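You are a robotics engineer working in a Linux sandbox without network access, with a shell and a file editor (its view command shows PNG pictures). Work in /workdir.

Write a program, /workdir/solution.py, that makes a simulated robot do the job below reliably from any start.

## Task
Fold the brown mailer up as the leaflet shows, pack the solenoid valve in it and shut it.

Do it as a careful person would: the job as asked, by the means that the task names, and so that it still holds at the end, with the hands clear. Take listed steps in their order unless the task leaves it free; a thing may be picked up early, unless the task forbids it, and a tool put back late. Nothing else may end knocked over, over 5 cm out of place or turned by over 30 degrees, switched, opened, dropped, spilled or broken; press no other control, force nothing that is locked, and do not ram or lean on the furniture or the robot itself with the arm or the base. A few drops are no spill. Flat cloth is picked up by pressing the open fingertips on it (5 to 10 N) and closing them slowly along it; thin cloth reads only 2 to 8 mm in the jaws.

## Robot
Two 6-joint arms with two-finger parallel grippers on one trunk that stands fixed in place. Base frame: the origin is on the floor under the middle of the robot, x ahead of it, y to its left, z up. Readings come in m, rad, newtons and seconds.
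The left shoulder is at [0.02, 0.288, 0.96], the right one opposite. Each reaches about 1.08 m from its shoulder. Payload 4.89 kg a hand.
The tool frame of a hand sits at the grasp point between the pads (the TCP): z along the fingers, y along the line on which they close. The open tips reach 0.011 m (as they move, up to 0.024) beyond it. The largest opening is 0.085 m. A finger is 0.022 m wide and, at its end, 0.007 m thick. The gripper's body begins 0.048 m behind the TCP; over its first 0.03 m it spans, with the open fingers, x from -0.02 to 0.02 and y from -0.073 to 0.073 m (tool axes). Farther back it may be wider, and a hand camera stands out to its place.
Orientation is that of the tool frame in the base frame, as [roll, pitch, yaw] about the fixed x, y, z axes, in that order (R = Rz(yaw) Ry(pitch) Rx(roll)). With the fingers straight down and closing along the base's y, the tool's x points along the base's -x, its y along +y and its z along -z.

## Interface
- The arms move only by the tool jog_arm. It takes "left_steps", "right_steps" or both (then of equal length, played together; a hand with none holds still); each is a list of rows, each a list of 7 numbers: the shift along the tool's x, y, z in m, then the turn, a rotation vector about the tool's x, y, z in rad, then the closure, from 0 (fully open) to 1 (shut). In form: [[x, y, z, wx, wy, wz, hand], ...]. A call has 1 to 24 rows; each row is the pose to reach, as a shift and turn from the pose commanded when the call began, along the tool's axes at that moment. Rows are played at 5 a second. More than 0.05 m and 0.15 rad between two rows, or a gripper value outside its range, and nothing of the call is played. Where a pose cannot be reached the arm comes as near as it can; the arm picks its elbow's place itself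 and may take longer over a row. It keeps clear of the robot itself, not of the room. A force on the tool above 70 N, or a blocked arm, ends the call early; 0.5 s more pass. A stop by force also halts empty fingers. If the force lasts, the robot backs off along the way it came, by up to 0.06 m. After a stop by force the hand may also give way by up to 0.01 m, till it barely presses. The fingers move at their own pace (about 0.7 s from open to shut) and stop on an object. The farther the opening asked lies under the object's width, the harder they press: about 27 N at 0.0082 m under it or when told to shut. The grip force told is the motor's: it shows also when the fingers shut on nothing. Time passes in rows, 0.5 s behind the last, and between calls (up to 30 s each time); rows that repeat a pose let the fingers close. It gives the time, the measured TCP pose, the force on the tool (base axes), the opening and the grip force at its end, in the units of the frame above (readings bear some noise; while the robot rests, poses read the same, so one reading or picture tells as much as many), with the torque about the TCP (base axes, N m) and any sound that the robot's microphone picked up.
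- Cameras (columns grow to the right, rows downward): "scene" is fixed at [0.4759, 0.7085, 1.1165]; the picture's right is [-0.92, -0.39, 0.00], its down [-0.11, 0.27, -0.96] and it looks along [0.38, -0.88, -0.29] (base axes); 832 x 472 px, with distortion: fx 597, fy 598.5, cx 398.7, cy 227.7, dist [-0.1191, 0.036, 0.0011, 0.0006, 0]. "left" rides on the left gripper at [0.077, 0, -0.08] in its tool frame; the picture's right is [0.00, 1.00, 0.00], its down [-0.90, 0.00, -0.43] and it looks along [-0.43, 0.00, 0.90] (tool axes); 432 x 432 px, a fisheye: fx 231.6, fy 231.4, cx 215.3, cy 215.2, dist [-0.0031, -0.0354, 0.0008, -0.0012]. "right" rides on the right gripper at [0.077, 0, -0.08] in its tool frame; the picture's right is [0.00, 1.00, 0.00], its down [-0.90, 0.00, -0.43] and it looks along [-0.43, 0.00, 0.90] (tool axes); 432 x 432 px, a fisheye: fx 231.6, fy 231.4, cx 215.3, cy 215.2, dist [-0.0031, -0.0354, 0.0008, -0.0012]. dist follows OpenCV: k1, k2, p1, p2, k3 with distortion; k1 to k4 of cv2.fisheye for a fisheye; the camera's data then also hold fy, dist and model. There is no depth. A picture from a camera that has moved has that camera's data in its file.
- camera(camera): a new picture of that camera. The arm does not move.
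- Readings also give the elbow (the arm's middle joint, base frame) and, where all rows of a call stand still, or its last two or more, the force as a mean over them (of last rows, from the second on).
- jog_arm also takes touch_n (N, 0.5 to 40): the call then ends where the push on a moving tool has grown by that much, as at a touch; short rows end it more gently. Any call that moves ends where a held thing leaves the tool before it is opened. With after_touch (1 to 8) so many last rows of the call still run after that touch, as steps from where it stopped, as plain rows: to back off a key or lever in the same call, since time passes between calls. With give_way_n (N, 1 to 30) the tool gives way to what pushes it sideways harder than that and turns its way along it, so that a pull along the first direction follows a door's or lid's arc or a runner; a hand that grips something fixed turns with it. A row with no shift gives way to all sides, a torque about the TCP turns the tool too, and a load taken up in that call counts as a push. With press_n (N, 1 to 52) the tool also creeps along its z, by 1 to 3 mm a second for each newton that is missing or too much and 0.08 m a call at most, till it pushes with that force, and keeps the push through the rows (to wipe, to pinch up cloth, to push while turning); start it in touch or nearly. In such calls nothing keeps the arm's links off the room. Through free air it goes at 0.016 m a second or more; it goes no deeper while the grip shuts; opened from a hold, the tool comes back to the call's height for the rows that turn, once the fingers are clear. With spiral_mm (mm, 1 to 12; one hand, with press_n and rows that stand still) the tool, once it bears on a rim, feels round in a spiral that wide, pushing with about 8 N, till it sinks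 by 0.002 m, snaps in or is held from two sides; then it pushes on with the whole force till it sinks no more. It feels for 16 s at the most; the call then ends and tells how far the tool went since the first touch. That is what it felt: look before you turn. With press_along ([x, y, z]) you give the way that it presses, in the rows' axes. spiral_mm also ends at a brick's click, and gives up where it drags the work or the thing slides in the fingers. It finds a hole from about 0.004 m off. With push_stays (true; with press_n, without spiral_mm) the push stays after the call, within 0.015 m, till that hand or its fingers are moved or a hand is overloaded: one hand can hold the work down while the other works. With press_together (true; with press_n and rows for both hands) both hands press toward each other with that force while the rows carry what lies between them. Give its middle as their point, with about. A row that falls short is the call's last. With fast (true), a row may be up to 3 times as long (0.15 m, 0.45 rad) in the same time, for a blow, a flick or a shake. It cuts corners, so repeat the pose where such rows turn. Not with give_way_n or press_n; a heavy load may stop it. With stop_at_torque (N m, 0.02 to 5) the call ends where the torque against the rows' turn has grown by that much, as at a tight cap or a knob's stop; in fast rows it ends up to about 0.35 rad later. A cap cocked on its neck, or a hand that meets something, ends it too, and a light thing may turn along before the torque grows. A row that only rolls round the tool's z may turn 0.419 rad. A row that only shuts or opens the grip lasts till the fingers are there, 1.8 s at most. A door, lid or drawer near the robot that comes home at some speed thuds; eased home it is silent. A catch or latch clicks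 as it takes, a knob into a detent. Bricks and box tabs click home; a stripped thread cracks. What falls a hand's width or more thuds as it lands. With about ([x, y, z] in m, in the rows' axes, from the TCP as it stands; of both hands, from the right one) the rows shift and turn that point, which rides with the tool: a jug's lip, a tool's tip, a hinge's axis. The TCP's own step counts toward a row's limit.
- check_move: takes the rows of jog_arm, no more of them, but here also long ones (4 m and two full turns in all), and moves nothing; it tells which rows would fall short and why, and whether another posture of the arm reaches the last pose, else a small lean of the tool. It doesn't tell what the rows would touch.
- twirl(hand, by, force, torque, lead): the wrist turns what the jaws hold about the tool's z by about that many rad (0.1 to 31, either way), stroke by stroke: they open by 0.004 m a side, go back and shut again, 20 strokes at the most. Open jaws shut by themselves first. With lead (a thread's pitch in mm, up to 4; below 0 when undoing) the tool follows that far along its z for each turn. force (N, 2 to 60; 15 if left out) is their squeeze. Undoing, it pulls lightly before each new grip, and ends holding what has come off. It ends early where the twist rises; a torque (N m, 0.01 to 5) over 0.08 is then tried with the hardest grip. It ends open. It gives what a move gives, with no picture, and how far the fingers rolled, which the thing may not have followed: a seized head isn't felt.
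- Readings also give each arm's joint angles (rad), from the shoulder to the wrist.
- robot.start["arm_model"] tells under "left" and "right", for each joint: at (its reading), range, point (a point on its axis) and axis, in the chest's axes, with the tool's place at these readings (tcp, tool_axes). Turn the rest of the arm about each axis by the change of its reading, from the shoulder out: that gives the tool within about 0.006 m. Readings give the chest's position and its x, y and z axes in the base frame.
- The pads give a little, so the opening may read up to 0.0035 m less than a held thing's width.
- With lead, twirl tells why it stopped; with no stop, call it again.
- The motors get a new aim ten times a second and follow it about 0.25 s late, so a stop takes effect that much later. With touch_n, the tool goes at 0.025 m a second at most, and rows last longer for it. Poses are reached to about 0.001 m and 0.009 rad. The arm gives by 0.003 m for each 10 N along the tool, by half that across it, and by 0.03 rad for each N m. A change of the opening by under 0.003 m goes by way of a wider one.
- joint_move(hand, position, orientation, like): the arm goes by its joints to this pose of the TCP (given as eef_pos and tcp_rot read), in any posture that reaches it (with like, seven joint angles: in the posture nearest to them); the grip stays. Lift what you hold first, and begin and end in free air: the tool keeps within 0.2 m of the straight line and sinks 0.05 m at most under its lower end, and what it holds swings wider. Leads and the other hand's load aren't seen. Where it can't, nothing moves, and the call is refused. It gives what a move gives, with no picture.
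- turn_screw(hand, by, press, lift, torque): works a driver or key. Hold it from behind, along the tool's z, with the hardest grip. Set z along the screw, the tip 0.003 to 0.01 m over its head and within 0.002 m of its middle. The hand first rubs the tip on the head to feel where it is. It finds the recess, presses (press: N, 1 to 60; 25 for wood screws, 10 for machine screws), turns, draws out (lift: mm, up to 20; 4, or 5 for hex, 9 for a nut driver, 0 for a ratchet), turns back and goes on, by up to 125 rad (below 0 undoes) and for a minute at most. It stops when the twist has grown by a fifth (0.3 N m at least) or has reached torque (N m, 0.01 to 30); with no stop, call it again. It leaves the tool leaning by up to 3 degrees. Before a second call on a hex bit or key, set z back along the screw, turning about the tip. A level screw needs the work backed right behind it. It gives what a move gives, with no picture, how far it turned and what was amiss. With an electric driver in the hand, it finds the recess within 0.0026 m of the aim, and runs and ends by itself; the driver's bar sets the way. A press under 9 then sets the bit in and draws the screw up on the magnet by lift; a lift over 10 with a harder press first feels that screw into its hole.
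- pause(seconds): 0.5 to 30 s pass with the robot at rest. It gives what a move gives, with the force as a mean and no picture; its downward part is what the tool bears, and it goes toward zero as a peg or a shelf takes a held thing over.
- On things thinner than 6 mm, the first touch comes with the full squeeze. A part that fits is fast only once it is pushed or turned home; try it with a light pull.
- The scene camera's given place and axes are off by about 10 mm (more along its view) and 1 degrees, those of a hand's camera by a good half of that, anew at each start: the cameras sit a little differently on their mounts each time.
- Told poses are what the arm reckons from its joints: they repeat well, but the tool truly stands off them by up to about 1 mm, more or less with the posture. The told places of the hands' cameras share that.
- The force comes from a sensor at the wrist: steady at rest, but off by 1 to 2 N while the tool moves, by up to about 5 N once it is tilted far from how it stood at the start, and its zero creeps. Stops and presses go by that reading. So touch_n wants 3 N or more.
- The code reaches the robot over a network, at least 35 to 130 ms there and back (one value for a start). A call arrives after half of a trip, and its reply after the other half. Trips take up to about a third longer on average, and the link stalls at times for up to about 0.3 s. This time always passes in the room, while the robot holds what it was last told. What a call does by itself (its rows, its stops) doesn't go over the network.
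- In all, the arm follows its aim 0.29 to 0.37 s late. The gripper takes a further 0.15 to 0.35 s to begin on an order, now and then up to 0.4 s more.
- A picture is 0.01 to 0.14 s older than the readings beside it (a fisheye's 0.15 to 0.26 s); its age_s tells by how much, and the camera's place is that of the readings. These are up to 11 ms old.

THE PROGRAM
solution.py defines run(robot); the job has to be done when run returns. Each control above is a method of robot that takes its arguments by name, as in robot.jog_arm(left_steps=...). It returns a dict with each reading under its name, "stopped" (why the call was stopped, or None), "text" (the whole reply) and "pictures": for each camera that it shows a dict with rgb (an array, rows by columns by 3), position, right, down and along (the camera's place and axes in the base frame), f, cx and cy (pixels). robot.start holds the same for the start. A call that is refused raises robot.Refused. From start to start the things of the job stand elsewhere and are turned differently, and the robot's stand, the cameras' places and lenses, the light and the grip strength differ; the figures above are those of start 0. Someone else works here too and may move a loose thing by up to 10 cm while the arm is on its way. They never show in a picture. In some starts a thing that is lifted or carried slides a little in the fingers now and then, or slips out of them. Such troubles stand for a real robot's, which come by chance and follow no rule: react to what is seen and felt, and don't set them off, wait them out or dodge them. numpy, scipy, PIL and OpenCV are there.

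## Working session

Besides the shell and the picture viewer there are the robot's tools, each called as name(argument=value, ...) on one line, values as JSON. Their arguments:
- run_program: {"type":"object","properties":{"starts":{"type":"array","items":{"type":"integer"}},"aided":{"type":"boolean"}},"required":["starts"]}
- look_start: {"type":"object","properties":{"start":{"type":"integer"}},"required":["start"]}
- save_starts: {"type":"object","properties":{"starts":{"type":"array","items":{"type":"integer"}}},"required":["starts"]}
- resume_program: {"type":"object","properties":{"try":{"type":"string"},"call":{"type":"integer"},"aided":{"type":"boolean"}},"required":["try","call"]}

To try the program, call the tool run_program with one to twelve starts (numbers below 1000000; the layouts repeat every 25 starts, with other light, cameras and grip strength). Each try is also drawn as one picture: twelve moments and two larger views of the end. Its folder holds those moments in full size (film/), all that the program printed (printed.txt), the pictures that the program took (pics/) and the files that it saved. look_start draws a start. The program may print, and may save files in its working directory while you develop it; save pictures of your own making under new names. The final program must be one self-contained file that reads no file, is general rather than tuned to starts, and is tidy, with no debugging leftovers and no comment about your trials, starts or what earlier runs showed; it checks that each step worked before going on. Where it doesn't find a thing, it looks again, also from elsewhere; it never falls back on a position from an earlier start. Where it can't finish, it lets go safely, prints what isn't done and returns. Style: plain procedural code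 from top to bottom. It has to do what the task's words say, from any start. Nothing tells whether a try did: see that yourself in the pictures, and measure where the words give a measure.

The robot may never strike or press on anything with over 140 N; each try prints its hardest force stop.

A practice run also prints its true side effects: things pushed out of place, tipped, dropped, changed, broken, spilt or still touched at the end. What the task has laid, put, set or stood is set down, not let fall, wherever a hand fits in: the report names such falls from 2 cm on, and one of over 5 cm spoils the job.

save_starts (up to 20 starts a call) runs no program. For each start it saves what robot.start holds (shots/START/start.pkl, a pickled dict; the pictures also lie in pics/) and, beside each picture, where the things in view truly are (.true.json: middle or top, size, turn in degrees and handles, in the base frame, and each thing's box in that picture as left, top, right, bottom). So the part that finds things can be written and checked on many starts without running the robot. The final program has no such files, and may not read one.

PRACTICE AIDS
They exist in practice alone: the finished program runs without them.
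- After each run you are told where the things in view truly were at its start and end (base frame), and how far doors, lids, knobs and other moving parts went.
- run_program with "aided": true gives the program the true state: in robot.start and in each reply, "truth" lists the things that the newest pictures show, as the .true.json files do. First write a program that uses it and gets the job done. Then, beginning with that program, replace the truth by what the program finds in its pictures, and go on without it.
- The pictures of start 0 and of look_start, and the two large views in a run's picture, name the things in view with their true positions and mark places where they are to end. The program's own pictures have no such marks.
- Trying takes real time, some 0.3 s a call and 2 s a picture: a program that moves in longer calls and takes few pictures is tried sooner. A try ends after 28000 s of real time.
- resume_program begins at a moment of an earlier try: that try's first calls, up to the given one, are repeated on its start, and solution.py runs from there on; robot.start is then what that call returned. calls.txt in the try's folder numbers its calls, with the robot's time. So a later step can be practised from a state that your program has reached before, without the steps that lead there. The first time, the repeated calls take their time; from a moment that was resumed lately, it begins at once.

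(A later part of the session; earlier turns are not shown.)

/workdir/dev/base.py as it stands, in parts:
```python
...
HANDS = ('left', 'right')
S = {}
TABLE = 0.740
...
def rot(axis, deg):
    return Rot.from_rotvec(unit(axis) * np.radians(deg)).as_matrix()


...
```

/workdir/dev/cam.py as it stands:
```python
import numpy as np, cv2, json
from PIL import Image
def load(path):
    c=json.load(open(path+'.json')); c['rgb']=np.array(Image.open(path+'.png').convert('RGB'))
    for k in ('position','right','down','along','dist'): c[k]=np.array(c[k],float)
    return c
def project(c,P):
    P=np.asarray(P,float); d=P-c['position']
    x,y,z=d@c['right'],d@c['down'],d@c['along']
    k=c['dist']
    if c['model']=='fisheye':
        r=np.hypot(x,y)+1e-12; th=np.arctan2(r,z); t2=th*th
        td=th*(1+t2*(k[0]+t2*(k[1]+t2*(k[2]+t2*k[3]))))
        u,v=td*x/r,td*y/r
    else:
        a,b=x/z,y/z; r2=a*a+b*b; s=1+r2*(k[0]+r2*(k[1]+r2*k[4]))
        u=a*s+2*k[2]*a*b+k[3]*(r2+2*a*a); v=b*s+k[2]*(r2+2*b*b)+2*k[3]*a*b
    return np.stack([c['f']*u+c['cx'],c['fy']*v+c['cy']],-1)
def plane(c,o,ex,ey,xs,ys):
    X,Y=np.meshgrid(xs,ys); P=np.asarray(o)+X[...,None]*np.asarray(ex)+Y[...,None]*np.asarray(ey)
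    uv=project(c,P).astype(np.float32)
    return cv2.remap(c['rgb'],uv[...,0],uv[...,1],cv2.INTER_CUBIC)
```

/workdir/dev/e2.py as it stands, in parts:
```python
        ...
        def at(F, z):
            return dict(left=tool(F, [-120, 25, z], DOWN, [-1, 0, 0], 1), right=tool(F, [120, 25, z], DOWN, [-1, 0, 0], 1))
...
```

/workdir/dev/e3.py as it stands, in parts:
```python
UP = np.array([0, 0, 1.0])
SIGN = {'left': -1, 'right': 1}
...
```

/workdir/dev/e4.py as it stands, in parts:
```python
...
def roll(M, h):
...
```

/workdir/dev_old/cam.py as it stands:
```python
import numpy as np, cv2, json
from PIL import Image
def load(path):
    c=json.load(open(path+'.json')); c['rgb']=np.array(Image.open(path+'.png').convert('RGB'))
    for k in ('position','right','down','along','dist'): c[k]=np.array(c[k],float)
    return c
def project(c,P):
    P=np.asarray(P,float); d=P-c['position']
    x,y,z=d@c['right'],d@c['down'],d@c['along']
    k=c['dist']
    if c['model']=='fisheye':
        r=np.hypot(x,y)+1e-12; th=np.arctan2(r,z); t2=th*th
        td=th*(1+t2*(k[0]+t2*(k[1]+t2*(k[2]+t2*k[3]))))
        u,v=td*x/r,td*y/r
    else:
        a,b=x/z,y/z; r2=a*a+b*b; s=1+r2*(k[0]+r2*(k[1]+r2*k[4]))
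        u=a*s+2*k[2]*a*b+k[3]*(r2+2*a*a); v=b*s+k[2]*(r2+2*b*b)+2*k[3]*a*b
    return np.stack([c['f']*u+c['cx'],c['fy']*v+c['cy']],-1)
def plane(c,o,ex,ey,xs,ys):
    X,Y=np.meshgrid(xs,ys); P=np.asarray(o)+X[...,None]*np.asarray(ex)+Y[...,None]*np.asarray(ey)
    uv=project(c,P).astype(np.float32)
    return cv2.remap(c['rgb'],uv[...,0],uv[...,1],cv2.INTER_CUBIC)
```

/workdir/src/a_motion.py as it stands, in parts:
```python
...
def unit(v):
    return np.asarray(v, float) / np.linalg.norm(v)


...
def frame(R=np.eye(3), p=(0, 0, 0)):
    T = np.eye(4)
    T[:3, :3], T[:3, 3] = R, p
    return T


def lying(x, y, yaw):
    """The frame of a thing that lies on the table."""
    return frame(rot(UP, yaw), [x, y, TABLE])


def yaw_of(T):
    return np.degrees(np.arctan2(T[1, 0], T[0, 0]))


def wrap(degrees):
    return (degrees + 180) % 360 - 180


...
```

View /workdir/tmp/a.png

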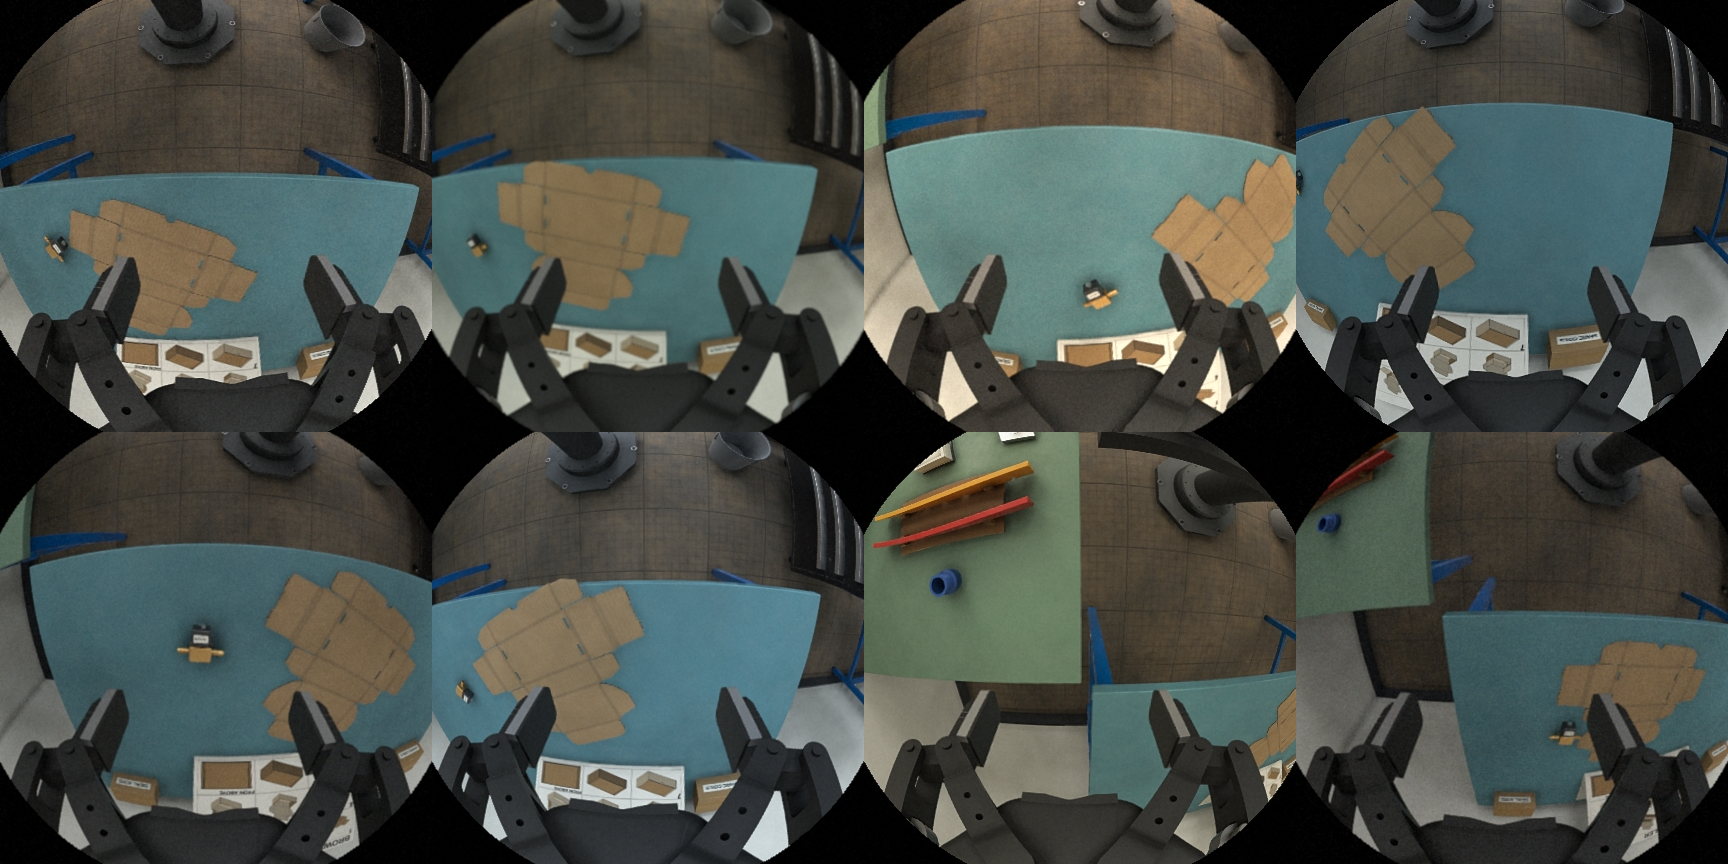

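```bash
cd /workdir; cat > tmp/col.py <<'E'
exec(open('/workdir/dev/cam.py').read())
import pickle
rows=[]
for s in range(25):
    T={}
    for c in ('scene','left','right'):
        for t in json.load(open(f'shots/{s}/pics/000_{c}.true.json'))['things']: T[t['name']]=t
    m=T['brown mailer']
    for n in ('left','right'):
        c=load(f'shots/{s}/pics/000_{n}')
        g=lambda x,y,z,r: np.median(plane(c,[x,y,z],[1,0,0],[0,1,0],np.linspace(-r,r,15),np.linspace(-r,r,15)).reshape(-1,3),0)
        card=g(*m['centre'][:2],.743,0.07); fl=g(0.5,c['position'][1]*0.5,0,0.12)
        im=c['rgb'].astype(float); tm=(im[...,0]-im[...,1])/(im[...,0]+im[...,1]+1)<-0.1
        tb=np.median(im[tm&(im.sum(2)>100)],0); gr=np.median(im[395:420,195:235].reshape(-1,3),0)
        rows.append(np.r_[card,tb,fl,gr])
R=np.array(rows); pickle.dump(R,open('tmp/col.pkl','wb'))
for i,n in enumerate(('card','table','floor','grip')):
    r,g,b=R[:,3*i:3*i+3].T
    f=lambda v: np.round(np.percentile(v,[0,6,50,94,100]),2)
    print(n,'R',f(r),'rg',f((r-g)/(r+g)),'gb',f((g-b)/(g+b)),'rb',f((r-b)/(r+b)))
print('floor/card',np.round(np.percentile(R[:,6]/R[:,0],[0,6,50,90,94,100]),2),'card/tableG',np.round(np.percentile(R[:,0]/R[:,4],[0,6,50,94,100]),2),'floor/tableG',np.round(np.percentile(R[:,6]/R[:,4],[0,6,50,94,100]),2))
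E
python3 tmp/col.py
```

```text
card R [ 55.   108.   132.   161.48 178.  ] rg [0.03 0.06 0.09 0.12 0.14] gb [0.04 0.13 0.17 0.2  0.22] rb [0.1  0.19 0.26 0.3  0.35]
table R [ 62.    64.88  79.    94.42 107.  ] rg [-0.21 -0.2  -0.17 -0.15 -0.14] gb [-0.05 -0.04 -0.    0.02  0.03] rb [-0.26 -0.24 -0.17 -0.14 -0.1 ]
floor R [ 54.    62.    78.    95.12 106.  ] rg [0.01 0.03 0.06 0.09 0.1 ] gb [0.04 0.06 0.1  0.12 0.13] rb [0.05 0.09 0.15 0.2  0.22]
grip R [35.   36.94 46.5  59.06 64.  ] rg [-0.04 -0.03  0.    0.03  0.05] gb [-0.03 -0.01  0.02  0.06  0.08] rb [-0.07 -0.04  0.02  0.08  0.12]
floor/card [0.49 0.51 0.57 0.63 0.66 1.42] card/tableG [0.45 1.08 1.19 1.29 1.38] floor/tableG [0.56 0.61 0.68 0.74 0.76]
```

```bash
cd /workdir; cat > src/b_model.py <<'E'


# ---------------------------------------------------------------- shapes

def mirrored(half):
    return half + [(-x, y) for x, y in half[::-1]]


def mailer_parts():
    """name -> (parent, a point of the crease, its axis, outline when flat, thickness)"""
    parts = {'base': (None, None, None, mirrored([(93.2, -54), (93.2, 54)])),
             'front wall': ('base', (0, -54), (-1, 0, 0), mirrored([(90, -108.6), (90, -54)])),
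             'back wall': ('base', (0, 54), (1, 0, 0), mirrored([(90, 54), (90, 108.5)])),
             'lid': ('back wall', (0, 108.5), (1, 0, 0), mirrored([(82, 108.5), (82, 213.5)])),
             'tuck flap': ('lid', (0, 213.5), (1, 0, 0), mirrored([(78, 213.5), (78, 242), (75.5, 251.5), (68.5, 258.7), (59, 261.3)]))}
    ear = [(90, 57.2), (135, 57.2), (139.8, 61), (139.8, 91.5), (115, 106.3), (90, 107.2)]
    sides = {'front ear': ('front wall', 90, [(x, -y) for x, y in ear]),
             'back ear': ('back wall', 90, ear),
             'outer wall': ('base', 93.2, [(93.2, -55.3), (148.2, -55.3), (148.2, 55.3), (93.2, 55.3)]),
             'wall top': ('outer wall', 148.2, [(148.2, -51.5), (155, -51.5), (155, 51.5), (148.2, 51.5)]),
             'inner wall': ('wall top', 155, [(155, -51.5), (207.6, -48.7), (207.6, 48.7), (155, 51.5)]),
             'wing': ('lid', 82, [(82, 111.5), (92, 114.5), (102, 121.5), (111, 131.5), (120, 143.5), (128, 156), (128, 191), (82, 207)])}
    for side, s in SIGN.items():
        for name, (parent, x, outline) in sides.items():
            parent = f'{side} {parent}' if parent in sides else parent
            parts[f'{side} {name}'] = parent, (s * x, 0), (0, -s, 0), [(s * a, b) for a, b in outline]
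    return {name: (*part, 3) for name, part in parts.items()}


def valve_parts():
    block = lambda x, y0, y1, thick: ('body', (0, 0), (1, 0, 0), mirrored([(x, y0), (x, y1)]), thick)
    return {'body': (None, None, None, mirrored([(17, -29.5), (17, -3)]), 27),
            'coil': block(15, -3, 25, 26), 'barbs': block(37, -20.5, -12, 6)}


def shape(parts):
    """Adds points along each part's rim (with the rim's outward direction) and over its face."""
    model = {}
    for name, (parent, point, axis, outline, thick) in parts.items():
        corners = np.array(outline, float)
        rim, outward = [], []
        for a, b in zip(corners, np.roll(corners, -1, 0)):
            count = int(np.linalg.norm(b - a) / 4) + 1
            normal = unit([b[1] - a[1], a[0] - b[0], 0])
            rim += [[*(a + (b - a) * (i + 0.5) / count), 0] for i in range(count)]
            outward += [normal * np.sign(normal[:2] @ (a - corners.mean(0)))] * count
        model[name] = SimpleNamespace(parent=parent, point=point, axis=axis, corners=corners, thick=thick, rim=np.array(rim), outward=np.array(outward))
    return model


MAILER = shape(mailer_parts())
VALVE = shape(valve_parts())


def part_frames(model, M, fold):
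    """For each part, what takes its flat coordinates (mm) to the base frame."""
    frames = {}
    for name, part in model.items():
        if part.parent is None:
            frames[name] = M @ np.diag([0.001, 0.001, 0.001, 1]) @ frame(p=UP * part.thick / 2)
        elif name in fold:
            R, p = rot(part.axis, fold[name]), np.array([*part.point, 0.0])
            frames[name] = frames[part.parent] @ frame(R, p - R @ p)
        else:
            frames[name] = frames[part.parent]
    return frames


def placed(F, points):
    return points @ F[:3, :3].T + F[:3, 3]
E
cat > src/c_vision.py <<'E'


# ---------------------------------------------------------------- seeing

TABLE_COLOUR = np.array([79, 111, 112])
UNKNOWN, TOP, FLOOR, CARD = range(4)


def as_view(hand, picture):
    """A hand camera's picture, balanced on the table's colour, with its pixels sorted into classes."""
    rgb = cv2.GaussianBlur(picture['rgb'].astype(np.float32), (0, 0), 0.7) + 1
    contrast = lambda a, b: (rgb[..., a] - rgb[..., b]) / (rgb[..., a] + rgb[..., b])
    teal = (contrast(0, 1) < -0.1) & (abs(contrast(1, 2)) < 0.08) & (rgb[..., 1] > 40)
    if teal.sum() > 2000:
        rgb *= (TABLE_COLOUR / np.median(rgb[teal], 0)).astype(np.float32)
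    warm, lit = contrast(0, 2), rgb.max(2) > 25
    kind = np.zeros(warm.shape, np.uint8)
    kind[lit & (contrast(0, 1) < -0.09) & (abs(contrast(1, 2)) < 0.08)] = TOP
    kind[lit & (warm > 0.08) & (warm < 0.19) & (rgb[..., 0] < 95)] = FLOOR
    kind[lit & ((warm > 0.22) | (warm > 0.15) & (rgb[..., 0] > 105))] = CARD
    axes = np.column_stack([picture[key] for key in ('right', 'down', 'along')])
    return SimpleNamespace(hand=hand, told=frame(axes, picture['position']), rgb=rgb, kind=kind, dist=picture['dist'],
                           focal=np.array([picture['f'], picture['fy']]), centre=np.array([picture['cx'], picture['cy']]))


def camera_frame(view, mounts=None):
    mount = (mounts or S.mounts)[view.hand]
    return view.told @ frame(Rotation.from_rotvec(np.radians(mount[3:])).as_matrix(), mount[:3] / 1000)


def project(view, points, mounts=None):
    C = camera_frame(view, mounts)
    P = (points - C[:3, 3]) @ C[:3, :3]
    r = np.hypot(P[..., 0], P[..., 1]) + 1e-9
    angle = np.minimum(np.arctan2(r, P[..., 2]), 1.35)
    bent = angle * np.polyval([*view.dist[::-1], 1], angle ** 2)
    return P[..., :2] * (bent / r)[..., None] * view.focal + view.centre


def sample(image, pixels, way=cv2.INTER_NEAREST):
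    return cv2.remap(image, pixels.astype(np.float32), None, way)
E
cat > tmp/v0.py <<'E'
import pickle,json
from PIL import Image
for f in ('a_motion','b_model','c_vision'): exec(open(f'/workdir/src/{f}.py').read())
S.mounts={h:np.zeros(6) for h in HANDS}
def pic(path):
    c=json.load(open(path+'.json')); c['rgb']=np.array(Image.open(path+'.png').convert('RGB'))
    for k in ('position','right','down','along','dist'): c[k]=np.array(c[k],float)
    return c
PAL=np.array([[0,0,0],[0,150,160],[90,60,120],[230,170,60]],np.uint8)
def sheet(ims,cols=4,path='/workdir/tmp/a.png'):
    ims=list(ims)
    while len(ims)%cols: ims.append(ims[0]*0)
    Image.fromarray(np.vstack([np.hstack(ims[i:i+cols]) for i in range(0,len(ims),cols)])).save(path)
def start_truth(s):
    T={}
    for c in ('scene','left','right'):
        for t in json.load(open(f'/workdir/shots/{s}/pics/000_{c}.true.json'))['things']: T[t['name']]=t
    return T
E
cat > tmp/v1.py <<'E'
exec(open('/workdir/tmp/v0.py').read())
ps=[pic(f'shots/{s}/pics/000_{h}') for s,h in ((0,'left'),(11,'right'),(20,'left'),(19,'right'),(10,'right'),(8,'left'))]+[pic('runs/024_start7/pics/173_right'),pic('runs/027_start7/pics/253_right')]
sheet([PAL[as_view('left',p).kind] for p in ps])
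E
python3 tmp/v1.py
```

```text
(no output)
```

View /workdir/tmp/a.png

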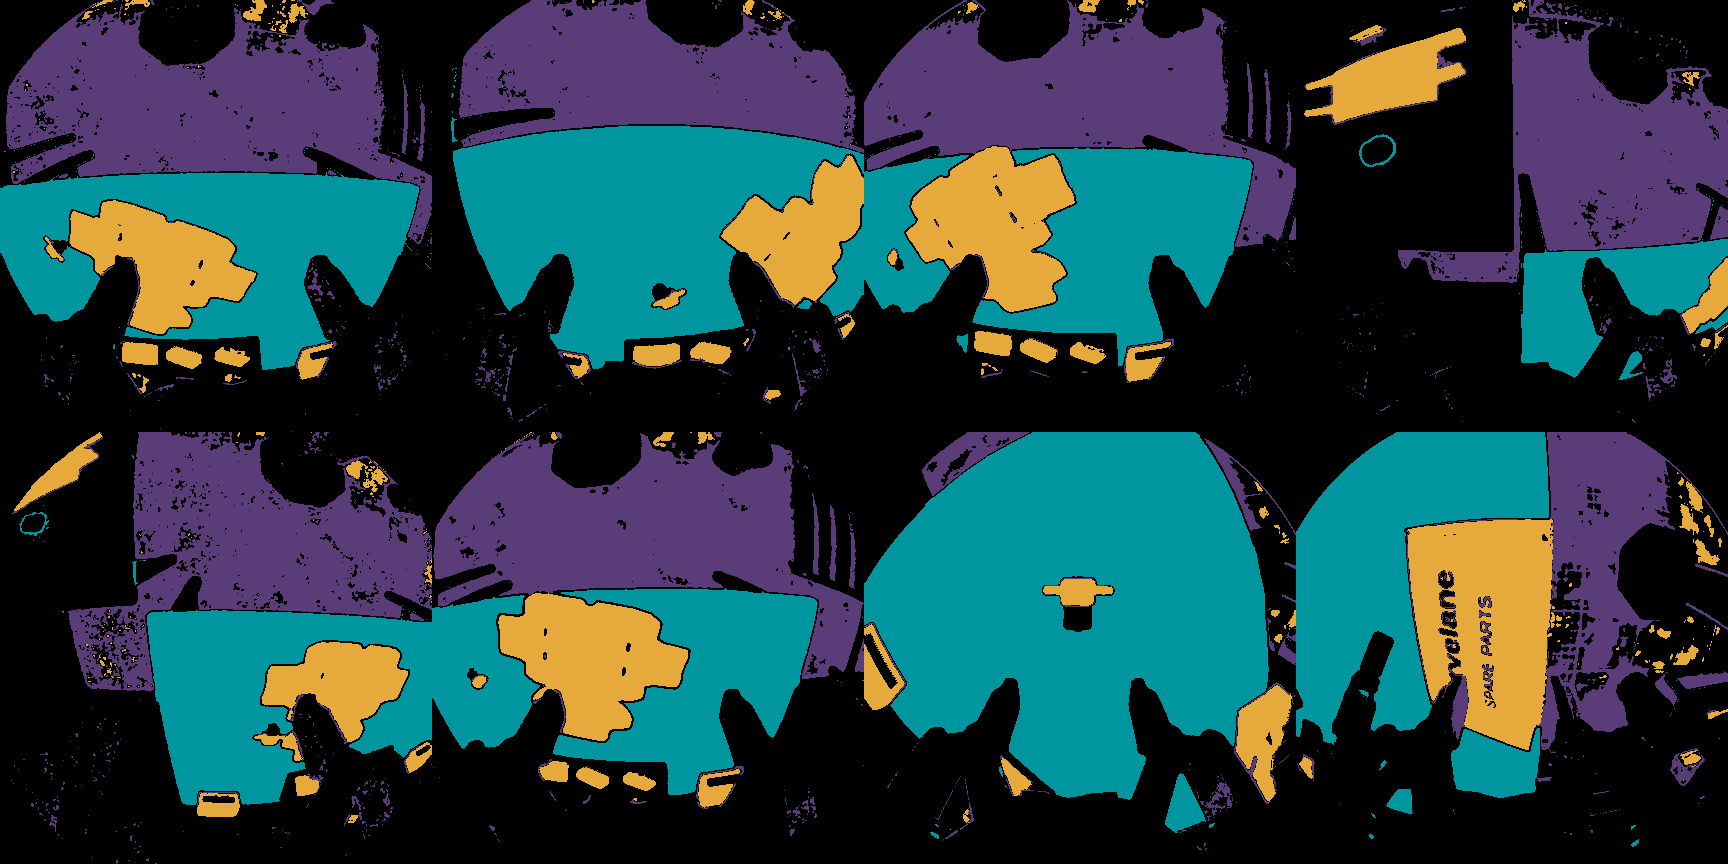

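```bash
cd /workdir; python3 - <<'E'
s=open('src/c_vision.py').read()
s=s.replace("rgb=rgb, kind=kind,","warm=warm, kind=kind,")
s=s.replace("UNKNOWN, TOP, FLOOR, CARD = range(4)","UNKNOWN, TOP, FLOOR, CARD, DARK = range(5)")
s=s.replace("    kind[lit & (contrast(0, 1) < -0.09)","    kind[(rgb.max(2) < 70) & (np.hypot(*(np.indices(warm.shape) - 215)) < 235)] = DARK\n    kind[lit & (contrast(0, 1) < -0.09)")
s+='''

def table_grid(xs, ys, mm):
    """Points over the table at a height; rows run along y."""
    return np.stack(np.broadcast_arrays(xs[None, :], ys[:, None], TABLE + mm / 1000), -1)


def search(views, layers, xs, ys, yaws):
    """Tries a template at every place and turn; a layer is (points in mm, their height, the worth of each pixel class)."""
    cell = (xs[1] - xs[0]) * 1000
    half = int(max(np.linalg.norm(points, axis=1).max() for points, _, _ in layers) / cell) + 2
    wide = [np.arange(-half, len(v) + half) * cell / 1000 + v[0] for v in (xs, ys)]
    maps = [np.float32(sum(np.array(worth)[sample(view.kind, project(view, table_grid(*wide, z)))] for view in views)) for _, z, worth in layers]
    best = -np.inf, None
    for yaw in yaws:
        score = 0
        for (points, _, _), evidence in zip(layers, maps):
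            template = np.zeros((2 * half + 1,) * 2, np.float32)
            cells = np.round(points @ rot(UP, yaw)[:2, :2].T / cell).astype(int) + half
            np.add.at(template, (cells[:, 1], cells[:, 0]), 1)
            score = score + cv2.matchTemplate(evidence, template, cv2.TM_CCORR)
        row, column = np.unravel_index(score.argmax(), score.shape)
        if score[row, column] > best[0]:
            best = score[row, column], lying(xs[column], ys[row], yaw)
    return best[0] / sum(len(points) for points, _, _ in layers), best[1]


def covered(view, model, frames):
    """The pixels that a model covers."""
    mask = np.zeros(view.kind.shape, np.uint8)
    for name, part in model.items():
        for z in np.linspace(-0.5, 0.5, 2 + part.thick // 8) * part.thick:
            cv2.fillPoly(mask, [np.int32(project(view, placed(frames[name], part.rim + z * UP)) * 16)], 1, shift=4)
    return mask


def outline_matches(view, model, frames, inside, reach):
    """Where the model's silhouette stands against the table: per part, its points, their normals and the edge found along these."""
    mask, eye = covered(view, model, frames), camera_frame(view)[:3, 3]
    offsets = np.arange(-reach - 3, reach + 3.1, 0.5)
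    matches = []
    for name, part in model.items():
        F = frames[name]
        sight = placed(np.linalg.inv(F), eye) - part.rim
        rise = -np.sign(sight[:, 2] * (sight * part.outward).sum(1))[:, None] * UP
        points = part.rim + rise * part.thick / 2
        pixels, along, beyond = project(view, placed(F, np.stack([points, points + np.cross(UP, part.outward), points + part.outward + rise])))
        normals = (along - pixels)[:, ::-1] * [1, -1]
        normals *= (np.sign((normals * (beyond - pixels)).sum(1)) / (np.linalg.norm(normals, axis=1) + 1e-9))[:, None]
        line = pixels[:, None] + offsets[None, :, None] * normals[:, None]
        warm, kind = sample(view.warm, line, cv2.INTER_LINEAR), sample(view.kind, line)
        fall = (warm[:, 4:-8] - warm[:, 8:-4]) * (np.isin(kind[:, 1:-11], inside) & (kind[:, 11:-1] == TOP))
        peak = (fall * (1 - 0.5 * abs(offsets[6:-6]) / reach)).argmax(1)
        window = np.maximum(warm[:, 5:-7] - warm[:, 7:-5], 0) ** 2 * (abs(np.arange(fall.shape[1]) - peak[:, None]) <= 3)
        found = window @ offsets[6:-6] / (window.sum(1) + 1e-12)
        keep = (fall.max(1) > 0.05) & (sample(mask, line[:, len(offsets) // 2 + 5][None])[0] == 0)
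        if keep.any():
            matches.append((name, points[keep], normals[keep], (pixels + found[:, None] * normals)[keep]))
    return matches


def fit(views, model, M, fold, slack, inside=(CARD,), calibrate=False):
    """Lays a model's silhouette on the pictures; gives its frame, its folds and how many points fit in each picture.

    `slack` tells by how many degrees each fold may be off. With `calibrate` the cameras' mounts are found too.
    """
    names = list(slack)
    spread = np.array([20, 20, 8, *slack.values()] + [5, 5, 5, 0.6, 0.6, 0.6] * 2 * calibrate, float)

    def state(x):
        moved = M @ frame(rot(UP, x[2]), [x[0] / 1000, x[1] / 1000, 0])
        return moved, {**fold, **{name: fold.get(name, 0) + x[3 + i] for i, name in enumerate(names)}}

    def errors(x):
        frames = part_frames(model, *state(x))
        mounts = dict(zip(HANDS, x[-12:].reshape(2, 6))) if calibrate else None
        return [((project(view, np.vstack([placed(frames[name], points) for name, points, _, _ in found]), mounts)
                  - np.vstack([m[3] for m in found])) * np.vstack([m[2] for m in found])).sum(1) if found else np.zeros(0)
                for view, found in zip(views, matches)]

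    x = np.zeros(len(spread))
    for reach in (12, 10, 7, 5, 3, 3):
        if calibrate:
            S.mounts = dict(zip(HANDS, x[-12:].reshape(2, 6)))
        matches = [outline_matches(view, model, part_frames(model, *state(x)), inside, reach) for view in views]
        error = np.concatenate(errors(x))
        slope = np.column_stack([(np.concatenate(errors(x + 0.01 * e)) - error) / 0.01 for e in np.eye(len(x))])
        change = np.zeros(len(x))
        for _ in range(4):
            weight = 0.5 / (1 + ((error + slope @ change) / (reach / 4)) ** 2)
            change = -np.linalg.solve(slope.T * weight @ slope + np.diag(spread ** -2), slope.T * weight @ error + x / spread ** 2)
        x = x + change
    return (*state(x), [int((abs(error) < 1).sum()) for error in errors(x)])


def face_points(part, spacing):
    low, high = part.corners.min(0), part.corners.max(0)
    grid = np.mgrid[low[0] + spacing / 2:high[0]:spacing, low[1] + spacing / 2:high[1]:spacing].reshape(2, -1).T
    return np.array([[x, y, 0] for x, y in grid if cv2.pointPolygonTest(np.float32(part.corners), (x, y), False) > 0])


def search_mailer(views, fold, xs, ys, yaws):
    frames = part_frames(MAILER, np.eye(4), fold)
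    points = np.vstack([placed(frames[name], face_points(part, 5)) for name, part in MAILER.items()]) * 1000
    levels = np.round(points[:, 2] / 15)
    return search(views, [(points[levels == level, :2], points[levels == level, 2].mean(), [0, -1, -0.5, 1, 0]) for level in np.unique(levels)], xs, ys, yaws)


def table_edge(views):
    """Where along x the table's top begins, from cameras that stand over it."""
    xs, ys = np.arange(0.40, 0.85, 0.0005), np.arange(-0.35, 0.35, 0.005)
    found = []
    for view in views:
        pixels = project(view, table_grid(xs, ys, 0))
        warm, kind = sample(view.warm, pixels, cv2.INTER_LINEAR), sample(view.kind, pixels)
        fall = (warm[:, 8:-16] - warm[:, 16:-8]) * ((kind[:, :-24] == FLOOR) & (kind[:, 24:] == TOP))
        edge = xs[12:-12][fall.argmax(1)]
        found += list(edge[(fall.max(1) > 0.1) & (edge < camera_frame(view)[0, 3] - 0.01)])
    return np.median(found) if len(found) > 30 else None
'''
open('src/c_vision.py','w').write(s)
E
cat >> tmp/v0.py <<'E'
def overlay(p,view,model,M,fold,k=2):
    im=cv2.resize(p['rgb'],None,fx=k,fy=k,interpolation=cv2.INTER_CUBIC)
    F=part_frames(model,M,fold)
    for n,part in model.items():
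        q=(project(view,placed(F[n],part.rim+UP*part.thick/2))+0.5)*k-0.5
        cv2.polylines(im,[np.int32(q*16)],True,(255,0,255),1,cv2.LINE_AA,4)
    return im
E
cat > tmp/v2.py <<'E'
exec(open('/workdir/tmp/v0.py').read())
import time
out={}
for s in range(25):
    ps=[pic(f'shots/{s}/pics/000_{h}') for h in HANDS]; vs=[as_view(h,p) for h,p in zip(HANDS,ps)]
    m=start_truth(s)['brown mailer']; t0=time.time()
    S.mounts={h:np.zeros(6) for h in HANDS}
    sc,M=search_mailer(vs,{},np.arange(0.5,1.05,0.005),np.arange(-0.45,0.45,0.005),range(0,360,5)); t1=time.time()
    M2,_,n=fit(vs,MAILER,M,{},{},calibrate=True)
    e=table_edge(vs)
    print(s,'%.2f'%sc,np.round((M[:2,3]-m['centre'][:2])*1000),round(wrap(yaw_of(M)-m['yaw'])),np.round((M2[:2,3]-m['centre'][:2])*1000,1),'%.1f'%wrap(yaw_of(M2)-m['yaw']),n,e and round(e,3),'%.1f %.1f'%(t1-t0,time.time()-t1))
E
python3 tmp/v2.py
```

```text
0 1.50 [ 1. -4.] 1 [-6.4 -3. ] -0.5 [312, 326] None 0.1 0.2
1 1.74 [-1. -4.] -1 [-3.3 -6. ] 0.2 [284, 209] None 0.1 0.2
2 1.55 [-8.  3.] -1 [-3.2 -0.2] 0.5 [261, 244] None 0.1 0.1
3 1.80 [-5. -6.] -1 [-4.  -5.1] -0.7 [326, 320] None 0.1 0.1
4 1.51 [-9.  5.] 0 [-5.2 -1.5] -0.5 [288, 226] None 0.1 0.1
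5 1.66 [0. 7.] -2 [-0.8  0.8] 0.0 [338, 304] 0.579 0.1 0.1
6 1.62 [-2. -2.] -2 [ 4.7 -4.2] -0.3 [353, 268] None 0.1 0.1
7 1.53 [ 0. -4.] -2 [-2.6 -2.8] 0.4 [340, 196] None 0.1 0.1
8 1.51 [4. 0.] 2 [-1.4 -2.4] -0.1 [317, 315] None 0.1 0.1
9 1.50 [-5.  2.] -2 [-2.  0.] 0.4 [268, 247] None 0.1 0.1
10 1.30 [-7.  0.] -1 [-1.7 -5. ] -0.3 [327, 310] None 0.1 0.1
11 1.61 [-3. -3.] -1 [-2.6  0.2] -0.2 [363, 277] None 0.1 0.2
12 1.70 [9. 2.] -2 [ 3.  -1.8] 0.1 [345, 304] 0.584 0.1 0.1
13 1.40 [ 0. -8.] 1 [-0.2 -5.8] -0.7 [327, 319] None 0.1 0.1
14 1.54 [ 3. -5.] -1 [ 0.2 -2.8] -0.6 [327, 347] None 0.1 0.1
15 1.43 [-3.  6.] -1 [-1.8  3. ] -0.2 [269, 276] None 0.1 0.1
16 1.38 [-1. -6.] -3 [ 4.4 -8.5] -0.8 [345, 344] None 0.1 0.1
17 1.46 [2. 1.] 1 [ 2.2 -2.7] 0.0 [337, 324] None 0.1 0.2
18 1.66 [-2. -2.] 0 [-4.8  0.5] 0.7 [317, 267] None 0.1 0.1
19 1.33 [ 2. -1.] -2 [-2.4 -0.3] 0.4 [325, 150] None 0.1 0.1
20 1.75 [-2. -4.] -2 [-1.2 -4.6] 0.5 [325, 289] None 0.1 0.1
21 1.29 [ -1. -11.] -1 [  5.9 -11.2] -0.7 [341, 317] 0.585 0.1 0.1
22 1.58 [-4. -1.] -1 [ 1.3 -1.2] 0.1 [331, 331] None 0.1 0.2
23 1.40 [-4. -2.] -2 [-0.6 -0.1] -0.2 [362, 327] None 0.1 0.1
24 1.44 [1. 1.] -2 [ 3.6 -2.7] -0.4 [311, 311] None 0.1 0.1
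```

```bash
cd /workdir && ls src dev tmp runs && wc -l src/*.py
```

```text
dev:
base.py
cam.py
card.py
e1.py
e2.py
e3.py
e4.py
e5.py
e6.py
model.py
x.py

runs:
003_start1
004_start7
005_start7
006_start7
007_start7
008_start7
009_start7
010_start7
011_start7
012_start7
013_start7
014_start7
015_start7
016_start7
017_start7
018_start7
019_start7
020_start7
021_start7
022_start7
023_start7
024_start7
025_start7
026_start7
027_start7
028_start7

src:
a_motion.py
aided.py
b_model.py
c_vision.py
d_steps.py
dbg.py

tmp:
a.png
col.pkl
col.py
edge.py
edges.py
lay.py
leaf0.png
sheet0.png
sheet1.png
sheet2.png
t.py
t1.py
t2.py
top.py
v.py
v0.py
v1.py
v2.py
  192 src/a_motion.py
   82 src/aided.py
   70 src/b_model.py
  161 src/c_vision.py
  350 src/d_steps.py
   69 src/dbg.py
  924 total
```

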